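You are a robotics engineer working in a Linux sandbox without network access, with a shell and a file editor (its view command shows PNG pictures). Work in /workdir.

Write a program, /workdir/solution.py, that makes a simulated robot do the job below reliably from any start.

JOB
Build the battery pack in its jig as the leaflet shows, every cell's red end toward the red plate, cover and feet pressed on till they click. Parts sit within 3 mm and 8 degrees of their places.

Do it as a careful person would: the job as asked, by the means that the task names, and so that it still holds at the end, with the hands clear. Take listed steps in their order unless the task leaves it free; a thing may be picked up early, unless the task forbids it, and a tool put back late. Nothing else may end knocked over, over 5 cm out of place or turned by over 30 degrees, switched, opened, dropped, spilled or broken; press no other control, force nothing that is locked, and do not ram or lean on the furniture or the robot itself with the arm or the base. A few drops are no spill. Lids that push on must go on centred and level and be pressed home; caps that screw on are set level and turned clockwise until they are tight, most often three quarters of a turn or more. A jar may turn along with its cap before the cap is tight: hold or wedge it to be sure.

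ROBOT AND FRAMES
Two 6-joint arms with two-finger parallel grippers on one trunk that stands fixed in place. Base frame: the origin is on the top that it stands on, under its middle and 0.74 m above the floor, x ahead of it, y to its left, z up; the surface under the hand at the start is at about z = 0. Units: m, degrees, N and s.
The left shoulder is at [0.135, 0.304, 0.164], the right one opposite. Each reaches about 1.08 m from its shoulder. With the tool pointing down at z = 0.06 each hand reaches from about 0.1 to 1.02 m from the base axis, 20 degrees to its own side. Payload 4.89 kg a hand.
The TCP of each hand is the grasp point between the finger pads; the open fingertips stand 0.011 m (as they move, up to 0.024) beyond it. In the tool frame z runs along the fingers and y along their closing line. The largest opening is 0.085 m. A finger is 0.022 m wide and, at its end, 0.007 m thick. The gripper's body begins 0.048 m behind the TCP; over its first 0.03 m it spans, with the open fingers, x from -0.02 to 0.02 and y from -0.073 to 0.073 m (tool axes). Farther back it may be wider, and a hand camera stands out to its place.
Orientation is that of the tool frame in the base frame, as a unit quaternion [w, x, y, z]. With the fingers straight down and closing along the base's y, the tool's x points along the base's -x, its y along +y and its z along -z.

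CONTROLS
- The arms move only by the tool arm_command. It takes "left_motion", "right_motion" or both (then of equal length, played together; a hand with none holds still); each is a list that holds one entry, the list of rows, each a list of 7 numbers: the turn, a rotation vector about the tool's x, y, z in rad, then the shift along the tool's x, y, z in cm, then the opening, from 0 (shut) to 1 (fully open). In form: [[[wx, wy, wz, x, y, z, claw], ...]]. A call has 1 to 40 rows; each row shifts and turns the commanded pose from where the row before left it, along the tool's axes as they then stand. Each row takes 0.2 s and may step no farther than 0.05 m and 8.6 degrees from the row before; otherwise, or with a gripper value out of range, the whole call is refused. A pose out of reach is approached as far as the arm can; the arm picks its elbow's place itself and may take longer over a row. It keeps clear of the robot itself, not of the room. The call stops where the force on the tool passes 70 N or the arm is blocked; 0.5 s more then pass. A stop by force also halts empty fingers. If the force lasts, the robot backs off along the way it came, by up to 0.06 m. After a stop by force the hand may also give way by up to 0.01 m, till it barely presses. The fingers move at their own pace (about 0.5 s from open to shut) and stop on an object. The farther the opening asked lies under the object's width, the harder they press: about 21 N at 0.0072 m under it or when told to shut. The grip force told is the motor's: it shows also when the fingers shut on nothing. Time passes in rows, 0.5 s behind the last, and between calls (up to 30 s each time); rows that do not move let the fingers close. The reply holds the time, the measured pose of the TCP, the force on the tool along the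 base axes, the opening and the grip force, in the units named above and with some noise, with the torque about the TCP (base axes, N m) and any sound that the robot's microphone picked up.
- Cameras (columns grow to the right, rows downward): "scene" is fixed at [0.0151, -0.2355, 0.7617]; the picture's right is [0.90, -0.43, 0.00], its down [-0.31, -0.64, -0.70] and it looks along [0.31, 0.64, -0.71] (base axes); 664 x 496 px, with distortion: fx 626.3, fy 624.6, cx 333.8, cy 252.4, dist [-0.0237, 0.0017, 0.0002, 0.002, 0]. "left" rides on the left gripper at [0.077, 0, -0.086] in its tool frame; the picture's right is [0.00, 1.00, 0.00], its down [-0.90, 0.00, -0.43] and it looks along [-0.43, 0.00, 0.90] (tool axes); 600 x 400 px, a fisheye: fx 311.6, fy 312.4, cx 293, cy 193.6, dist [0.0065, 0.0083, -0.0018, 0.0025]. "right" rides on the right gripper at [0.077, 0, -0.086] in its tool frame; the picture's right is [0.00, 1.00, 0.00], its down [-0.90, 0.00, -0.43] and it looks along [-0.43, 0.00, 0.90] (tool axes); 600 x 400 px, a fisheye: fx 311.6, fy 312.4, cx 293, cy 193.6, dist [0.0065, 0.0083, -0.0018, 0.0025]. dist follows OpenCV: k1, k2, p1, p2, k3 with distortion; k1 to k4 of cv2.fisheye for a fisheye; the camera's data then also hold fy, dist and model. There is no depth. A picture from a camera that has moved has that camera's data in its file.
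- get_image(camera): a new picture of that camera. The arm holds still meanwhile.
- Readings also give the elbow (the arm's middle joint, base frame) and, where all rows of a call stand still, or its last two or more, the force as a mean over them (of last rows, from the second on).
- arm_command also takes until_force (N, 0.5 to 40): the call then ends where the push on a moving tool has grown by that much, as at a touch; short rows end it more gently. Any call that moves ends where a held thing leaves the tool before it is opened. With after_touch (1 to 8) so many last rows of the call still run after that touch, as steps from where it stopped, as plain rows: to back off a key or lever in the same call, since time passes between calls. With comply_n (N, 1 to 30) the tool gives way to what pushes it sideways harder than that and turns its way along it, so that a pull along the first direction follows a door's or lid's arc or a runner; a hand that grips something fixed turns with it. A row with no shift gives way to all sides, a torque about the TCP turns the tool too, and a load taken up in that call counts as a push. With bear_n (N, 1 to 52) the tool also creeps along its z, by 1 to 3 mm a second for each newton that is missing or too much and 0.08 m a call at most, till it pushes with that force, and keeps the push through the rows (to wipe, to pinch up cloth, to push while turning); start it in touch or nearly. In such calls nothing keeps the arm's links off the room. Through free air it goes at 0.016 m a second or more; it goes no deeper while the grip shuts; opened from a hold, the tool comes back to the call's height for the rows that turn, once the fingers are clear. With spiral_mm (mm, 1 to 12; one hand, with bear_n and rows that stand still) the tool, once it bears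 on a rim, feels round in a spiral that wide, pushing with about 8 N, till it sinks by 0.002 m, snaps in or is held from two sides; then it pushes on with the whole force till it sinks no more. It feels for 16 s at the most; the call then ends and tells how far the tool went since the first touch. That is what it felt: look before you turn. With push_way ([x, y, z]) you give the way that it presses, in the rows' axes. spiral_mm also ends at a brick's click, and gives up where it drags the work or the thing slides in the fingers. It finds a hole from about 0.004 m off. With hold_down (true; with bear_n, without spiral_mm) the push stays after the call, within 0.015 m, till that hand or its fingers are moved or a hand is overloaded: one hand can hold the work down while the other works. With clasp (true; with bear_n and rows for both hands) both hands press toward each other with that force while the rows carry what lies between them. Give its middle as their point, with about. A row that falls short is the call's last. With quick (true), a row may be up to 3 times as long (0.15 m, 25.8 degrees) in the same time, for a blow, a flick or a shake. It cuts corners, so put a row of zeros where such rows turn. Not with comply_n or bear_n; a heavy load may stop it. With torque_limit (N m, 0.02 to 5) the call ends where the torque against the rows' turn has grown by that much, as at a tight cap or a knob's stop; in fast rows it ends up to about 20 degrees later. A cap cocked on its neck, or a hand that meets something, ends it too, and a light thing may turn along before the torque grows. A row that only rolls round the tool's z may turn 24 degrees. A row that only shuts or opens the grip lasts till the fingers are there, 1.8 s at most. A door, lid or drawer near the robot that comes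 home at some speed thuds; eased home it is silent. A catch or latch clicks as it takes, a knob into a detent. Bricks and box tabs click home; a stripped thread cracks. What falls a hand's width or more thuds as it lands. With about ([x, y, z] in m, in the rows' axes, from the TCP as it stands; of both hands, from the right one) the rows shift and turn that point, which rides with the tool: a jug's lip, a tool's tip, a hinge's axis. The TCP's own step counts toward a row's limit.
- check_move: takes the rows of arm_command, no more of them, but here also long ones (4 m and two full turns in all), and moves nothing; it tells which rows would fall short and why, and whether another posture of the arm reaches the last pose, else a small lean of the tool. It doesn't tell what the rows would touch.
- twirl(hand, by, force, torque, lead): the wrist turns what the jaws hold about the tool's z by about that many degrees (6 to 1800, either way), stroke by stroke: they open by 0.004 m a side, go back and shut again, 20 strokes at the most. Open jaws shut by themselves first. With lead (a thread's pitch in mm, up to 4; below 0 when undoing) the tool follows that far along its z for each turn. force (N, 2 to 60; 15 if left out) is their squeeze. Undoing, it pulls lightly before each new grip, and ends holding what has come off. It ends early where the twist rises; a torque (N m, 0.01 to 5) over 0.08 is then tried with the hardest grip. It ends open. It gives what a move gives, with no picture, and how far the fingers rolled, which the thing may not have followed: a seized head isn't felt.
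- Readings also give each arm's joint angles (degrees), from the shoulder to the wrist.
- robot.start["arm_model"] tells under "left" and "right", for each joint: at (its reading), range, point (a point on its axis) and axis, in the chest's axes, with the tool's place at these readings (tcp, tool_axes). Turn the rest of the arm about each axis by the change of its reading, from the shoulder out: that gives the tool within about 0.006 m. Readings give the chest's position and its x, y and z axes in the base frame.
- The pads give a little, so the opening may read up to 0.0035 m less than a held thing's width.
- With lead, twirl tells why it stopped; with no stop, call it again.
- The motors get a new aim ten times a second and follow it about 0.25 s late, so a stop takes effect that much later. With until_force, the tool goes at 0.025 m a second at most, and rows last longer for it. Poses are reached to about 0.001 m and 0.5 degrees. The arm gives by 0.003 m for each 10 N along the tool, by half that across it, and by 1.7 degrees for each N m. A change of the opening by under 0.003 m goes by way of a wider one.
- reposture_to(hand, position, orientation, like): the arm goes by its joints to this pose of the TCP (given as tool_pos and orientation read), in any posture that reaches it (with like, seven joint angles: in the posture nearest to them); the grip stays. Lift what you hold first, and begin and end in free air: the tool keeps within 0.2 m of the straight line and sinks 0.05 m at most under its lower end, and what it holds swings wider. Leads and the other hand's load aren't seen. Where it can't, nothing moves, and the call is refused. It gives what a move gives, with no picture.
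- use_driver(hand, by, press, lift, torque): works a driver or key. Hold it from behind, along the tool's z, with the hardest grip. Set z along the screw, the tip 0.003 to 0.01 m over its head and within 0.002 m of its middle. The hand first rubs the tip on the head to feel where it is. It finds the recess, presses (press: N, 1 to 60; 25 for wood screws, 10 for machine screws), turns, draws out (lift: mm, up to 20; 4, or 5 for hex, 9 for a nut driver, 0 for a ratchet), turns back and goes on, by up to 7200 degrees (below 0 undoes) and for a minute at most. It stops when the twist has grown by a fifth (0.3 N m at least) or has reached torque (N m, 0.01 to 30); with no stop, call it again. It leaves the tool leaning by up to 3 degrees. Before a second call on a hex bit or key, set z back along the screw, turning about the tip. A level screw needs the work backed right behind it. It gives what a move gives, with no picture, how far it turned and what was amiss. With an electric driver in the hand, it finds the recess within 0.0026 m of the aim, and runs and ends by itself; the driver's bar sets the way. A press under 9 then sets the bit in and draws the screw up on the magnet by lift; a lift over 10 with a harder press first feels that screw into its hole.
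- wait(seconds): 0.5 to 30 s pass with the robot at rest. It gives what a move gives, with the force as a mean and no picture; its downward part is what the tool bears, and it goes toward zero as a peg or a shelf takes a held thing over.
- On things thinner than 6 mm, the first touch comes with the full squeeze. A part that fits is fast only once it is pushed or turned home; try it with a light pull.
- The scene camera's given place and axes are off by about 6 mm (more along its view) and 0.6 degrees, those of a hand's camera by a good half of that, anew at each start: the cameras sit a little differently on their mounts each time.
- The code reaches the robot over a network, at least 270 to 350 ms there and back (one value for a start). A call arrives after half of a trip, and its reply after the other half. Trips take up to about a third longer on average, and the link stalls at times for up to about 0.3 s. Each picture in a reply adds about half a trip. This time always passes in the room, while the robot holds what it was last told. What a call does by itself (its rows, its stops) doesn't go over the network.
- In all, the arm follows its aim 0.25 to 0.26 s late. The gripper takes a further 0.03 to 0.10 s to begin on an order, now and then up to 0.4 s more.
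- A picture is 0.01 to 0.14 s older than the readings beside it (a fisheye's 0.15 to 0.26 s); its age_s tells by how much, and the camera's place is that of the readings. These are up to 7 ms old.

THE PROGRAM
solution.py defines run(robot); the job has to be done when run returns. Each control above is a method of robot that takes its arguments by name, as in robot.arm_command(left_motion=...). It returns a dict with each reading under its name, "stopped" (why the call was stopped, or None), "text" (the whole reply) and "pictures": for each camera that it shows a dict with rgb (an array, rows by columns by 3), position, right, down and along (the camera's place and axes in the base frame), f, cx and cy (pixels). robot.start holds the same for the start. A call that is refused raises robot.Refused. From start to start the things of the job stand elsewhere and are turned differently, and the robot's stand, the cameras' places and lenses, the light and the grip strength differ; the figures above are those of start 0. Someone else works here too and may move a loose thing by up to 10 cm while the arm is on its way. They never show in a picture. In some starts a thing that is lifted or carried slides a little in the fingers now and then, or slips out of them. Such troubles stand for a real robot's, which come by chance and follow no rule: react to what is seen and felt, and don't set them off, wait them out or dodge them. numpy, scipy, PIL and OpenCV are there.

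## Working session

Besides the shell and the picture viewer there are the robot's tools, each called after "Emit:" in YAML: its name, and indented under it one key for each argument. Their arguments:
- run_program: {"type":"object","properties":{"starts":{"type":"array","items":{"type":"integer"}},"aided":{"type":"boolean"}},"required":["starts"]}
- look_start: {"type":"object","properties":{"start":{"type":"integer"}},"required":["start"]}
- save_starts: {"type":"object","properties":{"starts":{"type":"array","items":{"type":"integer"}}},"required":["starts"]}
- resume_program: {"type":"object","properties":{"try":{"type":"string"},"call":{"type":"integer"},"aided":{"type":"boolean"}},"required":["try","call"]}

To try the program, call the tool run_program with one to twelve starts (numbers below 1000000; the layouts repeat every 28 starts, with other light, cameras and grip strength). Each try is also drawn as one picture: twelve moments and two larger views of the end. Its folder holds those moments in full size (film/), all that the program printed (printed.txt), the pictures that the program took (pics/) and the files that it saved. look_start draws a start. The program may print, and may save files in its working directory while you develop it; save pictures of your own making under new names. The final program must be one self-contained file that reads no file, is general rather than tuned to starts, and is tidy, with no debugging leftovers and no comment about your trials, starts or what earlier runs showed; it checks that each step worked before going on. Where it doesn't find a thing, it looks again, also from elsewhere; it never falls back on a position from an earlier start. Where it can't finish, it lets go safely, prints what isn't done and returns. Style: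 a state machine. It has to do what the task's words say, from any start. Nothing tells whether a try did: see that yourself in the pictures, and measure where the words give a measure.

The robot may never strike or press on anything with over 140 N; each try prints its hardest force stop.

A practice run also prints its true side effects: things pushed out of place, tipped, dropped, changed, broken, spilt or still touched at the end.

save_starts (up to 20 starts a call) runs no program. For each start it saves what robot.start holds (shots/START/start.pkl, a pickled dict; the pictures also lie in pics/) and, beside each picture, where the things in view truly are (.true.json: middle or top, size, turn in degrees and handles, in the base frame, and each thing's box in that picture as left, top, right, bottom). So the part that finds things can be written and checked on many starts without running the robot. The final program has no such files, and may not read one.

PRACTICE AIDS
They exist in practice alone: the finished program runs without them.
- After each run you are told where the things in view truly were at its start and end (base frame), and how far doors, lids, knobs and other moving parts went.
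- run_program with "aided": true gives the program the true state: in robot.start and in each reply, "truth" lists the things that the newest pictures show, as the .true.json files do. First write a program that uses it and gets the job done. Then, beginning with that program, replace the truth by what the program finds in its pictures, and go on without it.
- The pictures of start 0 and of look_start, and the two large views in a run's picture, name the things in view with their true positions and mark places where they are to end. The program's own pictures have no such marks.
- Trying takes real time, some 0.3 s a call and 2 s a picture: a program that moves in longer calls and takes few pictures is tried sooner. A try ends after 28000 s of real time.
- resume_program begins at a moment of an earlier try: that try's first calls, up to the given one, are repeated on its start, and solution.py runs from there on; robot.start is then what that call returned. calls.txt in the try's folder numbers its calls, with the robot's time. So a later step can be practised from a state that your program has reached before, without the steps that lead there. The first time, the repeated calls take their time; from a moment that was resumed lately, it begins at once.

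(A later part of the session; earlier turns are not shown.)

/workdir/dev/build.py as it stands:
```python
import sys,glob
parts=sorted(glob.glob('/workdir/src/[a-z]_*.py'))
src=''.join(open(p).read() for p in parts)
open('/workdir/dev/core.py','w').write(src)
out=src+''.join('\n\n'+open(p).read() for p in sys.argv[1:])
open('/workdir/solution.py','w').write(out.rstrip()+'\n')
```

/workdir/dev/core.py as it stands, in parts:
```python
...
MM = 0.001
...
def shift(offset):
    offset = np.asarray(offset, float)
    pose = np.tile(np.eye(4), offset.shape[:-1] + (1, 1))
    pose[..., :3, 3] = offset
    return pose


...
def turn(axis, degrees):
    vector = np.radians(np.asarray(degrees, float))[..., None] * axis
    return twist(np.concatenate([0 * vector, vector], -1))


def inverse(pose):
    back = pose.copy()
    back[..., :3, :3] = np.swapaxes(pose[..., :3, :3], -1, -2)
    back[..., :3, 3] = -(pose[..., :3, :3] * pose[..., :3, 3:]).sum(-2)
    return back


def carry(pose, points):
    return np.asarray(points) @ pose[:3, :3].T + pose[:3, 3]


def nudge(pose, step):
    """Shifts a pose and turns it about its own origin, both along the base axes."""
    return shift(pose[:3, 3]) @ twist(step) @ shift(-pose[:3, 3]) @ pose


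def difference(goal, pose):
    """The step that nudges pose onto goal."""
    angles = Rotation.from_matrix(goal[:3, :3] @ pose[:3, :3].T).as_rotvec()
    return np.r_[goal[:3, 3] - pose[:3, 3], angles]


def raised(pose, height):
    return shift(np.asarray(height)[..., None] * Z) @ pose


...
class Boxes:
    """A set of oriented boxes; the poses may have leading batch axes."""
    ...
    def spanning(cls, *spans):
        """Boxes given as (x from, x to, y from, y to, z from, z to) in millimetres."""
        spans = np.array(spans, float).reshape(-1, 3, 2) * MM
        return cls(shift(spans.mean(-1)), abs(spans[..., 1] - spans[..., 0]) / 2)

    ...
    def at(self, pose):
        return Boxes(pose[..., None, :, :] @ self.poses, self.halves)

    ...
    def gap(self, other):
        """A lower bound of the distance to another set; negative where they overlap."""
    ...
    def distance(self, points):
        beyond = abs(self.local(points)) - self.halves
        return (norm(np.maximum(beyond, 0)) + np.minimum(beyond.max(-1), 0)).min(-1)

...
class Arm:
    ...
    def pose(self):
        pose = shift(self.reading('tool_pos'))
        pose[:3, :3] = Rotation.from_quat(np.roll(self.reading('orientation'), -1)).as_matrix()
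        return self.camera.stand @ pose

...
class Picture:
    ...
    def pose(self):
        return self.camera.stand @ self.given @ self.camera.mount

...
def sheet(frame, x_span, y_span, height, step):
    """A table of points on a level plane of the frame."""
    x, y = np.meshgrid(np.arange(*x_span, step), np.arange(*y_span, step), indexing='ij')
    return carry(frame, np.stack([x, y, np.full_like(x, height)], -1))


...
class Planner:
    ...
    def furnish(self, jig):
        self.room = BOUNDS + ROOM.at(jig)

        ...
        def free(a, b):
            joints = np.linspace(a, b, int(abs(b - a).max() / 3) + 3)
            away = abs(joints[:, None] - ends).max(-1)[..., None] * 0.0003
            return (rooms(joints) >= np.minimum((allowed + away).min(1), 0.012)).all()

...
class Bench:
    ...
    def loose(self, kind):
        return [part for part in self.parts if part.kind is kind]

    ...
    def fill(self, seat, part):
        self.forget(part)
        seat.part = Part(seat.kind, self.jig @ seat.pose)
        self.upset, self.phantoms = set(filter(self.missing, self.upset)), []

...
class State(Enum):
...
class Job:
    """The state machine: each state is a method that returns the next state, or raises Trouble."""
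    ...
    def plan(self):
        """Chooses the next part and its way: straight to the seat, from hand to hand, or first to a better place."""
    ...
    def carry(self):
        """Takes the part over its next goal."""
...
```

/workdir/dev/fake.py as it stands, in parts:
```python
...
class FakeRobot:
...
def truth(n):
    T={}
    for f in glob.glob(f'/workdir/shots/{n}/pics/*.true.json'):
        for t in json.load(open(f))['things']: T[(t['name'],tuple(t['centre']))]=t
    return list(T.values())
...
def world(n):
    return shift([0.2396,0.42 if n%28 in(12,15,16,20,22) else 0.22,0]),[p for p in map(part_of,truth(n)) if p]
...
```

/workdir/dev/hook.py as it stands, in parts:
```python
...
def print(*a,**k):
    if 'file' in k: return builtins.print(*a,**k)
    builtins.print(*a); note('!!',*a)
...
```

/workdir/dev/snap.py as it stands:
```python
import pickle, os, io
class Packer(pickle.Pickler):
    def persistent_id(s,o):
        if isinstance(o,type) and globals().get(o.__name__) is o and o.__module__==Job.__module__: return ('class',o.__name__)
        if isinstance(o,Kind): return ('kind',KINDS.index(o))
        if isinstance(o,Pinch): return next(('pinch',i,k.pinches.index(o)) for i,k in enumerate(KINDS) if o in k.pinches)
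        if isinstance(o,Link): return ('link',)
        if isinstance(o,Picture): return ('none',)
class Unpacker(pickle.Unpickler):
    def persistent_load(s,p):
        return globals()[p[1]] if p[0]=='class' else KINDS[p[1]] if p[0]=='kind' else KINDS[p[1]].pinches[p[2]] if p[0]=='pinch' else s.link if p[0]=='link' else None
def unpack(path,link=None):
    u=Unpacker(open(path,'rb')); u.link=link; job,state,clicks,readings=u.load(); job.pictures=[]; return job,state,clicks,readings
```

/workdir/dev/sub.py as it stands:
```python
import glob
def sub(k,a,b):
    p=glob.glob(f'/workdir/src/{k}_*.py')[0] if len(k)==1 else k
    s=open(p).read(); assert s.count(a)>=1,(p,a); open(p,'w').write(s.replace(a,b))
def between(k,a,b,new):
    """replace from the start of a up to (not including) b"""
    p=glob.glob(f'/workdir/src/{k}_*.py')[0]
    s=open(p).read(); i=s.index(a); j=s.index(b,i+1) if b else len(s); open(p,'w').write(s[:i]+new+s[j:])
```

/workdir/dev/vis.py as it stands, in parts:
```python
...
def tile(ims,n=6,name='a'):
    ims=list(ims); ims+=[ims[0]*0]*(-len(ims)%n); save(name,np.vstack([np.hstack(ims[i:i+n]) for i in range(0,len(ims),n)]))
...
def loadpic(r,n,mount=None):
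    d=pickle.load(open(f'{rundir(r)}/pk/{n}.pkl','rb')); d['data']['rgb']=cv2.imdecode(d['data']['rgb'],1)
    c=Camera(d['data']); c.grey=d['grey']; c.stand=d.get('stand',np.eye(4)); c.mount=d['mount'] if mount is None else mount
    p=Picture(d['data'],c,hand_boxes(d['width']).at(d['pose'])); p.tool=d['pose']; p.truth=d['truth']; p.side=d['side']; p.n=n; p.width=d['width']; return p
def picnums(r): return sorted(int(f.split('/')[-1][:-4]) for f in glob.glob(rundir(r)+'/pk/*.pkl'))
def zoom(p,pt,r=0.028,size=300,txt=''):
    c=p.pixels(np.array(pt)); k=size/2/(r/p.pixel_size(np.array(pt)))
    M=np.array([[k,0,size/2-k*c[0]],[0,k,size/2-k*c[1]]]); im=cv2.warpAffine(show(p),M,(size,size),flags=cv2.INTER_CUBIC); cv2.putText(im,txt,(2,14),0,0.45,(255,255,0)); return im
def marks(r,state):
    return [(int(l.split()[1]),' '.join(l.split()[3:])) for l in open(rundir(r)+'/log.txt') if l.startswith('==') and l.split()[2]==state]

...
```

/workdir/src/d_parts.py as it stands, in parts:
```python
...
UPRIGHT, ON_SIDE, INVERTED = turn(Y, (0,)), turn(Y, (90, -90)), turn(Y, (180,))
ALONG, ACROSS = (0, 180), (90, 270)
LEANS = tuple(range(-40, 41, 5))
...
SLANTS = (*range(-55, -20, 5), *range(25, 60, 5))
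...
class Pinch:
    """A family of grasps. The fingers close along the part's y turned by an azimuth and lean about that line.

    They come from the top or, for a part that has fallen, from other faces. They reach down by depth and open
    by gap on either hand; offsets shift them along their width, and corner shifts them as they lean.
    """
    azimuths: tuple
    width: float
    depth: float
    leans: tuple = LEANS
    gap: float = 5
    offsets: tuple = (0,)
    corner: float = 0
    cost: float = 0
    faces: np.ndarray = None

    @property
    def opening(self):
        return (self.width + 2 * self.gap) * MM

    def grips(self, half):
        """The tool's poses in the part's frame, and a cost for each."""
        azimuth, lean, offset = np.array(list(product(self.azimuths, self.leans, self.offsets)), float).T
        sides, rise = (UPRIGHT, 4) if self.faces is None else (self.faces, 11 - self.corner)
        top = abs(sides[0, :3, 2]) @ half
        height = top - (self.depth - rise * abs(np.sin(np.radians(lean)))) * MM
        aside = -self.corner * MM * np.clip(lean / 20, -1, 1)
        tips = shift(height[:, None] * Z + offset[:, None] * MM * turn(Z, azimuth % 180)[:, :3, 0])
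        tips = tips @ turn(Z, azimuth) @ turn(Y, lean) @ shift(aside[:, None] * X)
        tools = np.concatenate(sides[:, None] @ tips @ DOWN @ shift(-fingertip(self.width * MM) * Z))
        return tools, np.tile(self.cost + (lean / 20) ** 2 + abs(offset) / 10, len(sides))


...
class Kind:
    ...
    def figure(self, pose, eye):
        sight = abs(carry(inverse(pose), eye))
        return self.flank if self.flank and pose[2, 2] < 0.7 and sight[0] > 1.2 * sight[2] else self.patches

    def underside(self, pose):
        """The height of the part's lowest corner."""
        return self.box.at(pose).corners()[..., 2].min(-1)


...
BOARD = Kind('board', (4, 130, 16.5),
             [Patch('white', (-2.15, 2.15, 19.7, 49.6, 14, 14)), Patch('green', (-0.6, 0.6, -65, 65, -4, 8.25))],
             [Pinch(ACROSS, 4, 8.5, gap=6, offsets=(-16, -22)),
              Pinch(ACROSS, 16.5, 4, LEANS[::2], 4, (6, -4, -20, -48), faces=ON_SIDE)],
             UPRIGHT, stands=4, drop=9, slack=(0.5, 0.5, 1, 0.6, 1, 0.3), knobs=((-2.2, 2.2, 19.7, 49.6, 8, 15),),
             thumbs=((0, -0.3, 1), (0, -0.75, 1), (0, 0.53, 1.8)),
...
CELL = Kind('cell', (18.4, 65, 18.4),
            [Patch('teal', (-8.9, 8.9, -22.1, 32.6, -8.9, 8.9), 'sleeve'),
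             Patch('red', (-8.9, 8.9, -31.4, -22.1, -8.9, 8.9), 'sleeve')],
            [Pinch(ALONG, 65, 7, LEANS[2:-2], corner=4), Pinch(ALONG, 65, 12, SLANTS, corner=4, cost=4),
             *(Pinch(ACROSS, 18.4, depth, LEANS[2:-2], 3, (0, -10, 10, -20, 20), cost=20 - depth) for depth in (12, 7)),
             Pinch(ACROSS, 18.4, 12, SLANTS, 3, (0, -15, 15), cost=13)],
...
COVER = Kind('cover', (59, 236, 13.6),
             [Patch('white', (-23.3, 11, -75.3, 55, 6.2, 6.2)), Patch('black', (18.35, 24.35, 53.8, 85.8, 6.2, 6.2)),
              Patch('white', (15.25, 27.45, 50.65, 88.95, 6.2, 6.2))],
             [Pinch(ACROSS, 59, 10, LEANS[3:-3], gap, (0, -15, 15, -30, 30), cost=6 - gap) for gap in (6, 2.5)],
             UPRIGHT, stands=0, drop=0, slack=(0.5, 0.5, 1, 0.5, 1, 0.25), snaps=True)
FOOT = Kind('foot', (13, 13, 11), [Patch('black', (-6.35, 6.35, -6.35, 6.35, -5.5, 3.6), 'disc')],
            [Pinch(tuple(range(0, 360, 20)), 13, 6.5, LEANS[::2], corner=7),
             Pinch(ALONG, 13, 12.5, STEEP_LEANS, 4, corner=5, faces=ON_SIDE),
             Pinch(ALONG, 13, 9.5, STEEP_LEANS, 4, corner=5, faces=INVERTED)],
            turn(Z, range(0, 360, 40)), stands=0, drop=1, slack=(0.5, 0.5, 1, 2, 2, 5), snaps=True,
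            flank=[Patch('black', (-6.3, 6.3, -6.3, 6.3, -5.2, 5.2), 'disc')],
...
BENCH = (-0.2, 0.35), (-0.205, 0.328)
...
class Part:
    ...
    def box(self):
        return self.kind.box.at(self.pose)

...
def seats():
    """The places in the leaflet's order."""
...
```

View /workdir/start0/pics/000_left.png

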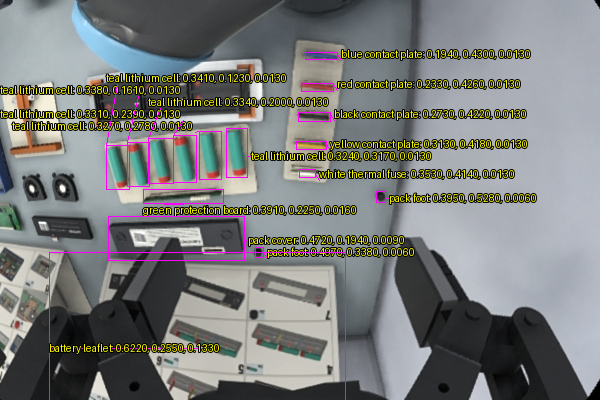

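```bash
cd /workdir; ls runs | tail -20; cat dev/vis.py; cat dev/ev.py; tail -40 runs/031_start14/out.txt | cut -c1-250
```

```text
024_start16
024_start19
024_start22
025_start22
026_start12
026_start14
026_start15
026_start22
027_start14
028_start28
028_start31
028_start33
028_start36
028_start38
028_start42
028_start45
028_start48
029_start31
030_start31
031_start14
import sys,pickle,glob,json,time; sys.path.insert(0,'/workdir/dev')
from core import *
import core
exec(open('/workdir/dev/snap.py').read())
core.note=print; core.true_near=lambda *a:''
def save(name, rgb): cv2.imwrite(f'/workdir/view/{name}.png', np.ascontiguousarray(rgb[..., ::-1]))
def show(pic,k=1): return cv2.resize((255*np.clip(pic.rgb/pic.camera.grey*0.55,0,1)**0.75).astype(np.uint8),None,fx=k,fy=k,interpolation=cv2.INTER_CUBIC)
def draw(im,pic,kind,pose,k=1,col=(255,0,255)):
    for p in kind.figure(pose,pic.eye):
        for u in pic.pixels(p.outline(pose,pic.eye)[0]): cv2.circle(im,tuple(np.int32((u+0.5)*k)),1 if k>2 else 0,col,-1)
def crop(pic,kind,poses,size=300,txt=''):
    c=pic.pixels(poses[0][:3,3]); r=max(kind.half.max()*1.25,0.016)/pic.pixel_size(poses[0][:3,3]); k=size/2/r
    M=np.array([[k,0,size/2-k*c[0]],[0,k,size/2-k*c[1]]]); im=cv2.warpAffine(show(pic),M,(size,size),flags=cv2.INTER_CUBIC)
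    for pose,col in zip(poses,[(255,0,255),(0,255,0),(255,255,0)]):
        for p in kind.figure(pose,pic.eye):
            for u in pic.pixels(p.outline(pose,pic.eye)[0]): cv2.circle(im,tuple(np.int32(np.rint(M@[*u,1]))),1,col,-1)
    cv2.putText(im,txt,(2,14),0,0.45,(255,255,0)); return im
def tile(ims,n=6,name='a'):
    ims=list(ims); ims+=[ims[0]*0]*(-len(ims)%n); save(name,np.vstack([np.hstack(ims[i:i+n]) for i in range(0,len(ims),n)]))
def yaw(T): return np.degrees(np.arctan2(T[1,0],T[0,0]))
def pose_of(st,h):
    T=shift(st[h+'_tool_pos']); T[:3,:3]=Rotation.from_quat(np.roll(st[h+'_orientation'],-1)).as_matrix(); return T
np.set_printoptions(suppress=True, linewidth=200)
def rundir(r):
    a,_,b=str(r).partition('_'); return glob.glob(f'/workdir/runs/{int(a):03d}_start{b or "*"}')[0]
def loadpic(r,n,mount=None):
    d=pickle.load(open(f'{rundir(r)}/pk/{n}.pkl','rb')); d['data']['rgb']=cv2.imdecode(d['data']['rgb'],1)
    c=Camera(d['data']); c.grey=d['grey']; c.stand=d.get('stand',np.eye(4)); c.mount=d['mount'] if mount is None else mount
    p=Picture(d['data'],c,hand_boxes(d['width']).at(d['pose'])); p.tool=d['pose']; p.truth=d['truth']; p.side=d['side']; p.n=n; p.width=d['width']; return p
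def picnums(r): return sorted(int(f.split('/')[-1][:-4]) for f in glob.glob(rundir(r)+'/pk/*.pkl'))
def zoom(p,pt,r=0.028,size=300,txt=''):
    c=p.pixels(np.array(pt)); k=size/2/(r/p.pixel_size(np.array(pt)))
    M=np.array([[k,0,size/2-k*c[0]],[0,k,size/2-k*c[1]]]); im=cv2.warpAffine(show(p),M,(size,size),flags=cv2.INTER_CUBIC); cv2.putText(im,txt,(2,14),0,0.45,(255,255,0)); return im
def marks(r,state):
    return [(int(l.split()[1]),' '.join(l.split()[3:])) for l in open(rundir(r)+'/log.txt') if l.startswith('==') and l.split()[2]==state]

def loadjob(r,name):
    class L: pass
    l=L(); job,state,l.clicks,l.readings=unpack(f'{rundir(r)}/snap/{name}.pkl',l); return job
from vis import *
import collections
core.note=lambda *a:None
def kind_of(n):
    if 'contact plate' in n: return PLATES[n.split()[0]]
    return {'thermal':FUSE,'protection':BOARD,'pack foot':FOOT,'lithium':CELL,'pack cover':COVER}.get(next((k for k in ('thermal','protection','pack foot','lithium','pack cover') if k in n),None))
def cases(runs,want):
    out=collections.defaultdict(list)
    for r in runs:
        for n in picnums(r):
            for t in pickle.load(open(f'{rundir(r)}/pk/{n}.pkl','rb')).get('truth') or []:
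                if t.get('tilt',0)>30 and want in t['name'] and kind_of(t['name']): out[(r,t['name'],tuple(t['centre']),t['tilt'],t['yaw'])].append(n)
    return out
if __name__=='__main__':
  for (r,name,c,tilt,yw),ns in cases(sys.argv[2:],sys.argv[1]).items():
    k=kind_of(name); c=np.array(c); pics=[loadpic(r,n) for n in ns]; pics=[p for p in pics if norm(p.eye-c)<0.28 and p.shows(c+Boxes.SIGNS*k.half.max()*(0.7,0.7,0)).all()]
    o=[]
    for i in range(0,min(len(pics)-2,6),3):
        b=Bench(); b.jig=shift([0.24,0.42 if int(str(r).split('_')[1])%28 in (12,15,16,20,22) else 0.22,0]); b.upset={k}
        for s in b.seats:
            if s.kind is not k: s.part=Part(s.kind,shift([5,5,0]))
        b.stretch=lambda *a:tuple((x-0.07,x+0.07) for x in (c-b.jig[:3,3])[:2])
        sc={p:b.credit(p,pics[i:i+3]) for p in b.candidates(k,pics[i:i+3])}
        rank=sorted([p for p in sc if b.possible(p)],key=lambda p:-sc[p])
        if not rank: o.append('none'); continue
        p=rank[0]; top=p.pose[:3,2]; rival=[sc[q] for q in rank if q.pose[:3,2]@top<0 and q.apart(p)<0.008]
        o.append(f"{sc[p]:.2f}/{max(rival,default=0):.2f} e{norm(p.pose[:3,3]-c)*1000:.0f} t{np.degrees(np.arccos(top[2])):.0f} y{(np.degrees(np.arctan2(top[1],top[0]))-yw+180)%360-180:.0f}")
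    if o: print(r,name[:10],c,tilt,'|',' | '.join(o),flush=True)
   cand blue plate [(0.9, [175, 396, 9], 1.0, 1), (0.9, [175, 396, 9], 1.0, 1), (0.9, [175, 396, 9], 1.0, 1)]
searched 3 []
  FOUND [([0.175, 0.396, 0.009], np.float64(1.0), [('blue con', [0, 0, 0], 0, 0.0)])]
blue plate left pinch 1 cost 11.9 drop 6.5 ['Seat']
  hover [-1.3  0.1 -1.5] 1.0 0.91 [('blue con', [1, 0, 0], 0, 0.0)]
  w 0.0394 in hand [ -2.8  -0.2  -0.8  -1.  146.3   4.3] 0.58 0.83 0.75 jig 2 [0. 0.] [('blue con', [0, -1, 0], 0, -90.0)]
  feel 6.5 [0.5 0.1 6.2] clicks 0
  press -0.1 clicks 0
  press -0.1 clicks 0
  seated [-0.1 -0.1  0.2  6.6 10.1  8.9] 0.85 0.99 [('blue con', [-1, 0, 0], 0, -90.0)]
board left pinch 0 cost 3.1 drop 5.5 ['Seat']
  hover [-0.   0.2  7.9] 1.0 0.77 [('green pr', [-1, 0, 4], 0, -88.0)]
DROP CARRY 1 7 [0.343 0.195 0.088]
!! CARRY: harness drop
   cand board [(0.9, [378, 192, 9], 0.4, 1), (0.73, [374, 193, 16], 0.3, 0), (0.56, [374, 261, 11], 0.4, 1)]
searched 3 []
  FOUND [([0.378, 0.192, 0.009], np.float64(0.4), [('green pr', [3, 0, 0], 70, -88.0)])]
!! PLAN: there is no way to take the board to its seat
   cand board [(0.81, [378, 192, 9], 0.4, 1), (0.53, [374, 262, 12], -0.0, 1), (0.47, [432, 123, 13], 0.0, 0)]
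searched 3 []
  FOUND [([0.378, 0.192, 0.009], np.float64(0.37), [('green pr', [3, 0, 0], 70, -88.0)])]
!! PLAN: there is no way to take the board to its seat
   cand board [(0.82, [378, 192, 9], 0.4, 1), (0.52, [374, 262, 14], 0.0, 1), (0.42, [396, 263, 15], -0.0, 1)]
searched 3 []
  FOUND [([0.378, 0.192, 0.009], np.float64(0.37), [('green pr', [3, 0, 0], 70, -88.0)])]
!! PLAN: there is no way to take the board to its seat
   cand board [(0.86, [377, 192, 8], 0.4, 1), (0.59, [374, 262, 14], -0.1, 1), (0.47, [474, 213, 5], 1.0, 0)]
searched 3 []
  FOUND [([0.377, 0.192, 0.008], np.float64(0.36), [('green pr', [4, 0, 1], 70, -88.0)])]
!! PLAN: there is no way to take the board to its seat
   cand board [(0.88, [378, 192, 9], 0.4, 1), (0.54, [374, 262, 11], 0.2, 1), (0.41, [396, 263, 13], -0.0, 1)]
searched 3 []
  FOUND [([0.378, 0.192, 0.009], np.float64(0.36), [('green pr', [3, 0, 0], 70, -88.0)])]
!! PLAN: there is no way to take the board to its seat
   cand board [(0.63, [378, 192, 9], 0.4, 1), (0.41, [471, 272, 8], 1.0, 0), (0.41, [382, 192, 2], 0.9, 0)]
searched 3 []
  FOUND [([0.378, 0.192, 0.009], np.float64(0.36), [('green pr', [3, 0, 0], 70, -88.0)])]
!! PLAN: there is no way to take the board to its seat
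HARNESS gives up
!! Not done: board, fuse, back cell 1, back cell 2, back cell 3, front cell 1, front cell 2, front cell 3, cover, foot 1, foot 2.
```

```bash
cd /workdir/dev; python3 - <<'E'
from vis import *
ns=picnums(31)[-9:]
print(ns, marks(31,'PLAN')[-3:])
tile([zoom(loadpic(31,n),(0.378,0.192,0.009),0.085,450,str(n)) for n in ns[:6]],3)
print([t for t in loadpic(31,ns[0]).truth if 'board' in t['name'] or 'cover' in t['name'] or 'cell' in t['name']])
E
```

```text
[429, 432, 435, 438, 441, 444, 447, 450, 453] [(435, 'board cpu 138'), (444, 'board cpu 155'), (453, 'board cpu 171')]
[{'name': 'green protection board', 'centre': [0.381, 0.192, 0.009], 'size': [0.13, 0.004, 0.023], 'yaw': -88.0, 'tilt': 70, 'foot_top_z': [0.004, 0.015]}, {'name': 'teal lithium cell', 'centre': [0.331, 0.267, 0.013], 'size': [0.065, 0.018, 0.018], 'yaw': 2.0, 'tilt': 0, 'foot_top_z': [0.004, 0.023]}, {'name': 'teal lithium cell', 'centre': [0.333, 0.228, 0.013], 'size': [0.065, 0.018, 0.018], 'yaw': 2.0, 'tilt': 0, 'foot_top_z': [0.004, 0.023]}, {'name': 'teal lithium cell', 'centre': [0.335, 0.189, 0.013], 'size': [0.065, 0.018, 0.018], 'yaw': -178.0, 'tilt': 0, 'foot_top_z': [0.004, 0.023]}, {'name': 'teal lithium cell', 'centre': [0.336, 0.15, 0.013], 'size': [0.065, 0.018, 0.018], 'yaw': 2.0, 'tilt': 0, 'foot_top_z': [0.004, 0.023]}, {'name': 'teal lithium cell', 'centre': [0.338, 0.111, 0.013], 'size': [0.065, 0.018, 0.018], 'yaw': -178.0, 'tilt': 0, 'foot_top_z': [0.004, 0.023]}, {'name': 'teal lithium cell', 'centre': [0.339, 0.072, 0.013], 'size': [0.065, 0.018, 0.018], 'yaw': 2.0, 'tilt': 0, 'foot_top_z': [0.004, 0.023]}, {'name': 'pack cover', 'centre': [0.466, 0.208, 0.009], 'size': [0.236, 0.059, 0.017], 'yaw': -87.0, 'tilt': 0, 'foot_top_z': [0.0, 0.017]}, {'name': 'cell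 rest', 'centre': [0.35, 0.17, 0.005], 'size': [0.236, 0.104, 0.01], 'yaw': -88.0, 'tilt': 0, 'foot_top_z': [0.0, 0.01]}]
```

View /workdir/view/a.png

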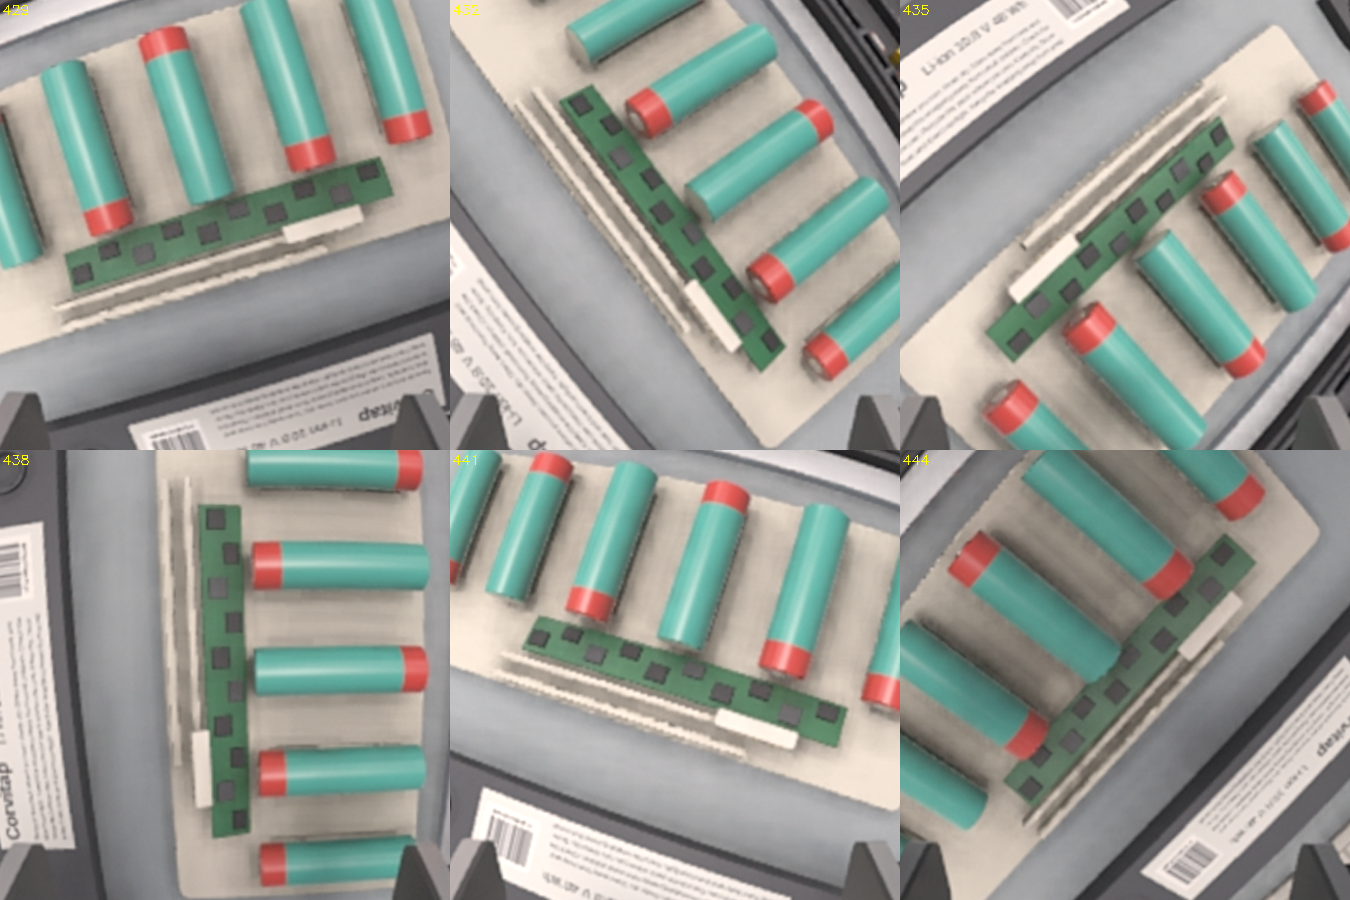

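```bash
cd /workdir/dev; cat u4.py; cat fake.py; python3 - <<'E'
from sub import *
# pinch with a middle
sub('d','''    by gap on either hand; offsets shift them along their width, and corner shifts them as they lean.
''','''    by gap on either hand of middle; offsets shift them along their width, and corner shifts them as they lean.
''')
sub('d','''    faces: np.ndarray = None

''','''    faces: np.ndarray = None
    middle: tuple = (0, 0, 0)

''')
sub('d','''        return tools, np.tile(self.cost''','''        return shift(np.array(self.middle) * MM) @ tools, np.tile(self.cost''')
sub('d','''              Pinch(ACROSS, 16.5, 4, LEANS[::2], 4, (6, -4, -20, -48), faces=ON_SIDE)],''','''              Pinch(ACROSS, 16.5, 4, LEANS[::2], 4, (6, -4, -20, -48), faces=ON_SIDE),
              Pinch(ALONG, 30, 4, SLANTS, 4, corner=11, cost=3, faces=ON_SIDE, middle=(0, 34.65, 12.5))],''')
sub('d','''sight[0] > 1.2 * sight[2]''','''sight[0] > 0.5 * sight[2]''')
E
python3 build.py snap.py hook.py; ls ../runs/031_start14/snap | tail -30 | tr '\n' ' '
```

```text
from fake import *
for n in map(int,sys.argv[1:]) if sys.argv[1:] else range(28):
    job=Job(FakeRobot(n)); J,parts=world(n); job.planner.furnish(J); b=job.bench; b.jig=J; b.parts=parts; o=[]; t0=time.time()
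    b.bare=np.ones(sheet(J,*BENCH,0,b.CELL_SIZE).shape[:2])
    for seat in b.seats:
        try: job.plan()
        except Trouble as t: o.append(seat.name+':NONE'); b.fill(seat,b.loose(seat.kind)[0]); continue
        h=job.hold; pk=job.part.pose@h.grip; pl=h.target@h.grip; job.arm=h.arm
        o.append(f"{h.arm.side[0]}{seat.kind.pinches.index(h.pinch) or ''}:{np.degrees(np.arccos(-pk[2,2].clip(-1,1))):.0f}/{np.degrees(np.arccos(-pl[2,2].clip(-1,1))):.0f}d{h.drop*1000:.0f}c{h.cost:.0f}"+('' if job.goals==[seat] else 'ROUND%d'%len(job.goals)))
        b.fill(seat,job.part)
    print(n,*o,f'{time.time()-t0:.0f}s',flush=True)
from vis import *
class FakeRobot:
    Refused=ValueError
    def __init__(s,n): s.start=pickle.load(open(f'/workdir/shots/{n}/start.pkl','rb'))
def truth(n):
    T={}
    for f in glob.glob(f'/workdir/shots/{n}/pics/*.true.json'):
        for t in json.load(open(f))['things']: T[(t['name'],tuple(t['centre']))]=t
    return list(T.values())
def part_of(t):
    n=t['name']; y=t['yaw']
    if 'contact plate' in n: k=PLATES[n.split()[0]]
    elif 'thermal fuse' in n: k=FUSE; y+=90
    elif 'protection' in n: k=BOARD; y+=90
    elif 'lithium cell' in n: k=CELL; y+=90
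    elif n=='pack cover': k=COVER; y+=90
    elif n=='pack foot': k=FOOT
    else: return None
    return Part(k,shift([*t['centre'][:2],k.stands*MM+k.half[2]])@turn(Z,y))
def world(n):
    return shift([0.2396,0.42 if n%28 in(12,15,16,20,22) else 0.22,0]),[p for p in map(part_of,truth(n)) if p]
def describe(t):
    pk=t.part.pose@t.grip; pl=t.target@t.grip
    return f"{t.arm.side[0]}{'E' if t.pinch.cost else ''}{np.degrees(np.arccos(-pk[2,2].clip(-1,1))):.0f}/{np.degrees(np.arccos(-pl[2,2].clip(-1,1))):.0f}d{t.drop*1000:.0f}c{t.cost:.0f}"
399_SEARCH.pkl 408_PLAN.pkl 408_RECOVER.pkl 408_SEARCH.pkl 417_PLAN.pkl 417_RECOVER.pkl 417_SEARCH.pkl 426_PLAN.pkl 426_RECOVER.pkl 426_SEARCH.pkl 435_PLAN.pkl 435_RECOVER.pkl 435_SEARCH.pkl 444_PLAN.pkl 444_RECOVER.pkl 444_SEARCH.pkl 453_PLAN.pkl 453_RECOVER.pkl 54_APPROACH.pkl 54_PLAN.pkl 60_GRASP.pkl 67_CARRY.pkl 70_RECOVER.pkl 71_SEARCH.pkl 80_APPROACH.pkl 80_PLAN.pkl 84_GRASP.pkl 90_CARRY.pkl 92_HAND_OVER.pkl 99_CARRY.pkl 
```

```bash
cd /workdir/dev; cat > mc.py <<'E'
from fake import *
import collections
core.note=lambda *a:None
def trays(n):
    out=[]
    for t in truth(n):
        if any(w in t['name'] for w in ('rest','rack','holder','tray')) and t['centre'][2]<0.008:
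            s=np.array(t['size'])*500; out.append(Boxes.spanning((-s[0],s[0],-s[1],s[1],0,4)).at(shift([*t['centre'][:2],0])@turn(Z,t['yaw'])))
    return sum(out[1:],out[0])
def scene(n,i,rng):
    job=Job(FakeRobot(n)); J,parts=world(n); job.planner.furnish(J); b=job.bench; b.jig=J; b.parts=parts
    T=trays(n); pts=sheet(J,*BENCH,0.002,b.CELL_SIZE); b.bare=(T.distance(pts)>0)*1.0
    for seat in b.seats[:i]: b.fill(seat,b.loose(seat.kind)[rng.integers(len(b.loose(seat.kind)))])
    seat=b.seats[i]; k=seat.kind; part=b.loose(k)[rng.integers(len(b.loose(k)))]
    goal=J@seat.pose; u=0 if rng.random()<0.5 else rng.random()
    things=b.things(but=part)+T
    for _ in range(300):
        way=difference(goal,part.pose); p=nudge(part.pose,way*u*(1,1,0,0,0,1))
        p=nudge(p,[*rng.normal(size=2)*0.015,0,0,0,rng.normal()*0.35])
        rest=UPRIGHT[0] if k in (CELL,COVER) else ON_SIDE[rng.integers(2)] if k is not FOOT else [UPRIGHT[0],ON_SIDE[0],INVERTED[0]][rng.integers(3)]
        p=p@rest; p=raised(p,-k.underside(p))
        hs=np.arange(60,-1,-1)*MM; free=k.box.at(raised(p,hs)).gap(things)>-0.2*MM
        h=hs[np.argmin(free)-1] if not free.all() else 0
        p=raised(p,h)
        # stable if supported on both sides of the middle along both level axes
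        g=np.array(list(product(np.linspace(-1,1,9),repeat=3)))*k.half; w=carry(p,g); low=w[:,2]<w[:,2].min()+1e-4
        s=things.distance(w[low]-1.3*MM*Z)<1.0*MM*(h>0) if h>0 else np.ones(low.sum(),bool)
        if s.sum()>=3 and cv2.pointPolygonTest(cv2.convexHull(np.float32(w[low][s,:2]*1000)),tuple(np.float32(p[:2,3]*1000).tolist()),True)>0: break
    else: return None
    part.pose=p; part.fallen=True; seat.presses=2
    return job,part,u,h
if __name__=='__main__':
    seed=int(sys.argv[1]); which=eval(sys.argv[2]); t00=time.time()
    for s in range(seed,seed+int(sys.argv[3])):
        rng=np.random.default_rng(s); n=int(rng.integers(28)); i=int(rng.choice(which)); r=scene(n,i,rng)
        if not r: continue
        job,part,u,h=r; t0=time.time()
        try:
            st=job.plan(); res=('direct' if job.goals==[job.seat] else 'relay' if len(job.goals)==2 else 'down')+('' if job.part is part else ' OTHER')+f' p{job.part.kind.pinches.index(job.hold.pinch)} c{job.hold.cost:.0f}' if st is State.APPROACH else st.name
        except Trouble as t: res='NONE'
        print(s,'L',n,job.seat.name,'u%.1f h%.0f'%(u,h*1000),(carry(inverse(job.bench.jig),part.pose[:3,3])*1000).round()[:2],res,'%.0fs'%(time.time()-t0),flush=True)
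E
python3 -c "
from fake import *
print({t['name'] for t in truth(0)})"
(timeout 400 python3 mc.py 0 '[0,1,2,3]' 60 > mc1.txt 2>&1 &) ; timeout 400 python3 mc.py 100 '[4,5]' 60 > mc2.txt 2>&1; sleep 5; cat mc1.txt mc2.txt
```

```text
{'green protection board', 'pack foot', 'blue contact plate', 'white thermal fuse', 'teal lithium cell', 'red contact plate', 'pack cover', 'yellow contact plate', 'battery leaflet', 'black contact plate'}
0 L 23 yellow plate u0.0 h4 [154. 220.] relay p3 c1 2s
Traceback (most recent call last):
  File "/workdir/dev/mc.py", line 35, in <module>
    rng=np.random.default_rng(s); n=int(rng.integers(28)); i=int(rng.choice(which)); r=scene(n,i,rng)
                                                                                       ~~~~~^^^^^^^^^
  File "/workdir/dev/mc.py", line 12, in scene
    T=trays(n); pts=sheet(J,*BENCH,0.002,b.CELL_SIZE); b.bare=(T.distance(pts)>0)*1.0
  File "/workdir/dev/mc.py", line 9, in trays
    return sum(out[1:],out[0])
                       ~~~^^^
IndexError: list index out of range
100 L 21 fuse u0.3 h0 [111. 150.] down p2 c0 24s
Traceback (most recent call last):
  File "/workdir/dev/mc.py", line 35, in <module>
    rng=np.random.default_rng(s); n=int(rng.integers(28)); i=int(rng.choice(which)); r=scene(n,i,rng)
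                                                                                       ~~~~~^^^^^^^^^
  File "/workdir/dev/mc.py", line 12, in scene
    T=trays(n); pts=sheet(J,*BENCH,0.002,b.CELL_SIZE); b.bare=(T.distance(pts)>0)*1.0
  File "/workdir/dev/mc.py", line 9, in trays
    return sum(out[1:],out[0])
                       ~~~^^^
IndexError: list index out of range
```

```bash
cd /workdir/dev; python3 - <<'E'
from sub import *
s=open('mc.py').read()
i=s.index('def trays'); j=s.index('def scene')
s=s[:i]+'''def trays(n):
    out=[]
    for p in world(n)[1]:
        if p.kind.stands:
            a,b={CELL:(20,38),BOARD:(22,70)}.get(p.kind,(21,30))
            out.append(Boxes.spanning((-a,a,-b,b,0,4)).at(raised(p.pose,-p.pose[2,3])))
    return sum(out[1:],out[0])
'''+s[j:]
open('mc.py','w').write(s)
E
(timeout 500 python3 mc.py 0 '[0,1,2,3]' 60 > mc1.txt 2>&1 &) ; timeout 500 python3 mc.py 100 '[4,5]' 60 > mc2.txt 2>&1; sleep 5; cat mc1.txt mc2.txt
```

```text
0 L 23 yellow plate u0.0 h4 [154. 220.] relay p3 c1 2s
1 L 13 yellow plate u0.1 h4 [105. 185.] relay p3 c0 2s
2 L 23 red plate u0.0 h4 [ 61. 217.] relay p3 c5 2s
3 L 22 black plate u0.0 h4 [ 30. 249.] down p3 c10 2s
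4 L 20 blue plate u1.0 h19 [-2. 18.] down p4 c4 5s
5 L 18 blue plate u0.5 h0 [  1. 158.] down p4 c6 5s
6 L 12 yellow plate u0.0 h4 [ 36. 225.] relay p3 c0 2s
7 L 26 yellow plate u0.8 h21 [25.  1.] relay p3 c0 2s
8 L 20 red plate u0.3 h27 [ -1. 109.] relay p3 c0 2s
9 L 11 blue plate u0.0 h4 [ -8. 179.] relay p3 c3 2s
10 L 21 blue plate u0.0 h4 [-22. 196.] down p3 c10 11s
11 L 3 black plate u0.0 h4 [119. 231.] relay p3 c4 2s
12 L 17 red plate u0.2 h23 [ 31. 181.] relay p3 c2 2s
13 L 25 blue plate u0.8 h19 [ 1. 71.] down p4 c2 7s
14 L 4 blue plate u0.0 h4 [ 21. 205.] relay p3 c4 2s
15 L 26 yellow plate u0.3 h0 [ 76. 134.] relay p3 c0 2s
16 L 15 yellow plate u0.0 h4 [ 57. 284.] down p4 c6 4s
17 L 20 blue plate u0.0 h4 [-52. 238.] relay p3 c0 1s
18 L 25 red plate u0.3 h0 [ 22. 181.] relay p3 c6 2s
19 L 16 red plate u0.3 h0 [ 34. 156.] down p4 c3 5s
20 L 24 red plate u0.0 h4 [  2. 226.] relay p4 c12 2s
21 L 8 blue plate u0.7 h21 [-24.  83.] relay p3 c0 2s
22 L 21 red plate u0.0 h4 [ 41. 227.] relay p4 c15 2s
23 L 1 yellow plate u0.1 h4 [127. 168.] relay p3 c0 2s
24 L 10 red plate u0.0 h4 [ 48. 219.] NONE 2s
25 L 14 black plate u0.0 h4 [ -8. 231.] relay p4 c18 2s
26 L 24 red plate u0.0 h4 [ -1. 244.] down p4 c6 4s
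27 L 0 yellow plate u0.0 h4 [ 88. 182.] relay p3 c0 2s
28 L 18 blue plate u0.8 h19 [ 1. 75.] down p4 c2 5s
29 L 26 black plate u0.5 h0 [ 45. 168.] relay p3 c2 2s
30 L 2 black plate u0.0 h4 [ 66. 198.] relay p3 c0 2s
31 L 15 blue plate u0.0 h4 [-68. 239.] relay p3 c1 1s
32 L 24 black plate u0.4 h0 [ 21. 178.] relay p3 c1 2s
33 L 24 red plate u0.9 h19 [ -1. -73.] down p4 c2 6s
34 L 1 black plate u0.2 h4 [ 80. 185.] relay p3 c0 2s
35 L 2 red plate u0.0 h4 [ 59. 219.] relay p3 c6 2s
36 L 10 black plate u0.0 h4 [ 98. 235.] relay p3 c6 2s
37 L 4 yellow plate u0.1 h4 [140. 185.] relay p3 c0 2s
38 L 6 red plate u0.0 h4 [ 53. 259.] relay p4 c18 2s
39 L 27 yellow plate u0.1 h4 [ 80. 165.] down p4 c3 5s
40 L 15 yellow plate u0.9 h19 [  2. -16.] down p4 c4 5s
41 L 18 blue plate u0.1 h4 [-18. 243.] relay p4 c13 2s
42 L 2 blue plate u0.0 h4 [ 13. 230.] relay p3 c3 2s
43 L 14 yellow plate u0.0 h4 [ 24. 198.] relay p3 c4 2s
44 L 18 black plate u0.0 h4 [ 75. 250.] down p4 c5 4s
45 L 25 yellow plate u0.8 h21 [24. 39.] relay p3 c0 2s
46 L 14 blue plate u0.0 h4 [-83. 270.] NONE 2s
47 L 2 yellow plate u0.5 h0 [62. 96.] down p4 c3 6s
48 L 3 red plate u0.5 h21 [24. 43.] direct p3 c18 0s
49 L 1 red plate u0.4 h19 [10. 82.] NONE 2s
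50 L 21 blue plate u0.5 h27 [  5. 110.] relay p3 c1 2s
51 L 10 blue plate u0.0 h4 [ 31. 225.] relay p4 c9 2s
52 L 27 yellow plate u0.5 h23 [49. 90.] relay p3 c0 2s
53 L 21 black plate u0.3 h4 [ 60. 207.] relay p3 c6 2s
54 L 8 black plate u0.1 h4 [ 31. 194.] relay p3 c5 2s
55 L 26 blue plate u0.2 h0 [ 43. 193.] relay p3 c2 2s
56 L 10 yellow plate u0.0 h4 [149. 286.] relay p4 c12 2s
57 L 1 yellow plate u0.0 h4 [159. 204.] relay p3 c1 2s
58 L 14 red plate u0.2 h0 [-53. 146.] down p4 c10 3s
59 L 22 yellow plate u0.1 h4 [ 39. 260.] relay p3 c2 2s
100 L 21 fuse u0.3 h0 [111. 150.] down p2 c0 6s
101 L 8 fuse u0.0 h4 [ 86. 256.] down p3 c3 6s
102 L 12 board u0.8 h23 [74.  2.] relay p1 c1 1s
103 L 15 board u0.0 h4 [164.   5.] relay p1 c1 1s
104 L 19 fuse u0.2 h23 [ 82. 136.] down p2 c0 6s
105 L 7 fuse u0.1 h4 [178. 220.] down p2 c1 4s
106 L 15 fuse u0.0 h4 [ 89. 272.] relay p2 c3 1s
107 L 2 fuse u0.0 h4 [158. 213.] direct p2 c14 0s
108 L 0 fuse u0.1 h4 [ 85. 173.] down p2 c1 5s
109 L 15 fuse u0.8 h27 [17. 28.] down p2 c2 5s
110 L 16 fuse u0.7 h25 [20. 22.] down p3 c7 4s
111 L 13 board u0.0 h4 [169. -22.] relay p1 c1 1s
112 L 5 board u0.8 h23 [51. 27.] direct p2 c13 0s
113 L 8 board u0.0 h4 [159. -55.] direct p2 c13 0s
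114 L 4 fuse u0.0 h4 [167. 195.] down p2 c1 9s
115 L 17 fuse u0.5 h23 [103.  76.] direct p2 c12 0s
116 L 6 board u1.0 h23 [48. 28.] direct p2 c12 0s
117 L 3 fuse u0.0 h4 [155. 290.] down p3 c5 6s
118 L 10 fuse u0.3 h0 [103. 183.] down p2 c0 4s
119 L 11 fuse u0.8 h25 [23.  3.] direct p2 c10 0s
120 L 9 fuse u0.0 h4 [178. 258.] relay p2 c7 2s
121 L 7 fuse u0.0 h4 [185. 208.] down p2 c1 4s
122 L 24 fuse u0.0 h4 [ 95. 279.] down p3 c4 5s
123 L 0 fuse u0.0 h4 [133. 197.] down p2 c0 5s
124 L 24 fuse u1.0 h19 [  5. -55.] NONE 3s
125 L 12 fuse u0.0 h4 [110. 210.] direct p2 c11 0s
126 L 8 board u0.1 h4 [153. -29.] direct p2 c13 0s
127 L 14 board u0.0 h4 [171. -67.] direct p2 c12 0s
128 L 19 fuse u0.0 h4 [ 72. 219.] down p2 c2 11s
129 L 15 board u0.0 h4 [149.  19.] relay p1 c5 1s
130 L 20 board u0.0 h4 [165.   4.] relay p1 c5 1s
131 L 13 fuse u0.5 h23 [92. 86.] direct p2 c14 0s
132 L 23 board u0.7 h23 [52. 43.] relay p1 c1 1s
133 L 14 fuse u0.4 h0 [52. 94.] relay p2 c4 2s
134 L 21 fuse u0.5 h23 [67. 72.] direct p2 c10 0s
135 L 13 fuse u0.0 h4 [183. 179.] direct p2 c12 0s
136 L 27 board u0.0 h4 [168.  38.] relay p1 c1 1s
137 L 13 fuse u0.0 h4 [176. 198.] down p3 c3 5s
138 L 18 fuse u0.6 h23 [83. 35.] direct p2 c15 0s
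139 L 12 board u0.1 h23 [127.  -9.] relay p1 c5 1s
140 L 17 fuse u0.7 h23 [99.  7.] direct p2 c10 0s
141 L 10 fuse u0.0 h4 [167. 263.] down p3 c4 15s
142 L 0 board u0.0 h4 [148.  18.] relay p1 c1 1s
143 L 25 board u0.5 h23 [103. -24.] relay p1 c1 1s
144 L 8 fuse u0.0 h4 [ 74. 256.] down p3 c3 5s
145 L 14 fuse u0.0 h4 [ 38. 186.] relay p2 c4 2s
146 L 24 fuse u0.0 h4 [ 89. 245.] down p3 c3 13s
147 L 1 fuse u0.6 h23 [71. 14.] direct p2 c10 0s
148 L 2 fuse u0.7 h23 [77.  2.] direct p2 c10 0s
149 L 8 board u0.0 h4 [161. -12.] relay p1 c1 1s
150 L 14 board u0.8 h23 [74.  5.] relay p1 c1 1s
151 L 20 board u0.0 h4 [167.   9.] relay p1 c5 1s
152 L 19 board u0.0 h4 [153. -19.] relay p1 c1 1s
153 L 19 fuse u0.1 h4 [ 88. 181.] relay p2 c4 2s
154 L 8 fuse u0.2 h0 [ 66. 175.] down p2 c1 9s
155 L 3 board u0.4 h23 [117.  43.] relay p1 c1 1s
156 L 27 board u0.0 h4 [146.  11.] relay p2 c5 1s
157 L 1 board u0.4 h23 [116.   1.] relay p1 c1 1s
158 L 11 fuse u0.6 h23 [58. 54.] direct p2 c10 0s
159 L 24 fuse u0.4 h0 [ 64. 158.] down p2 c1 5s
```

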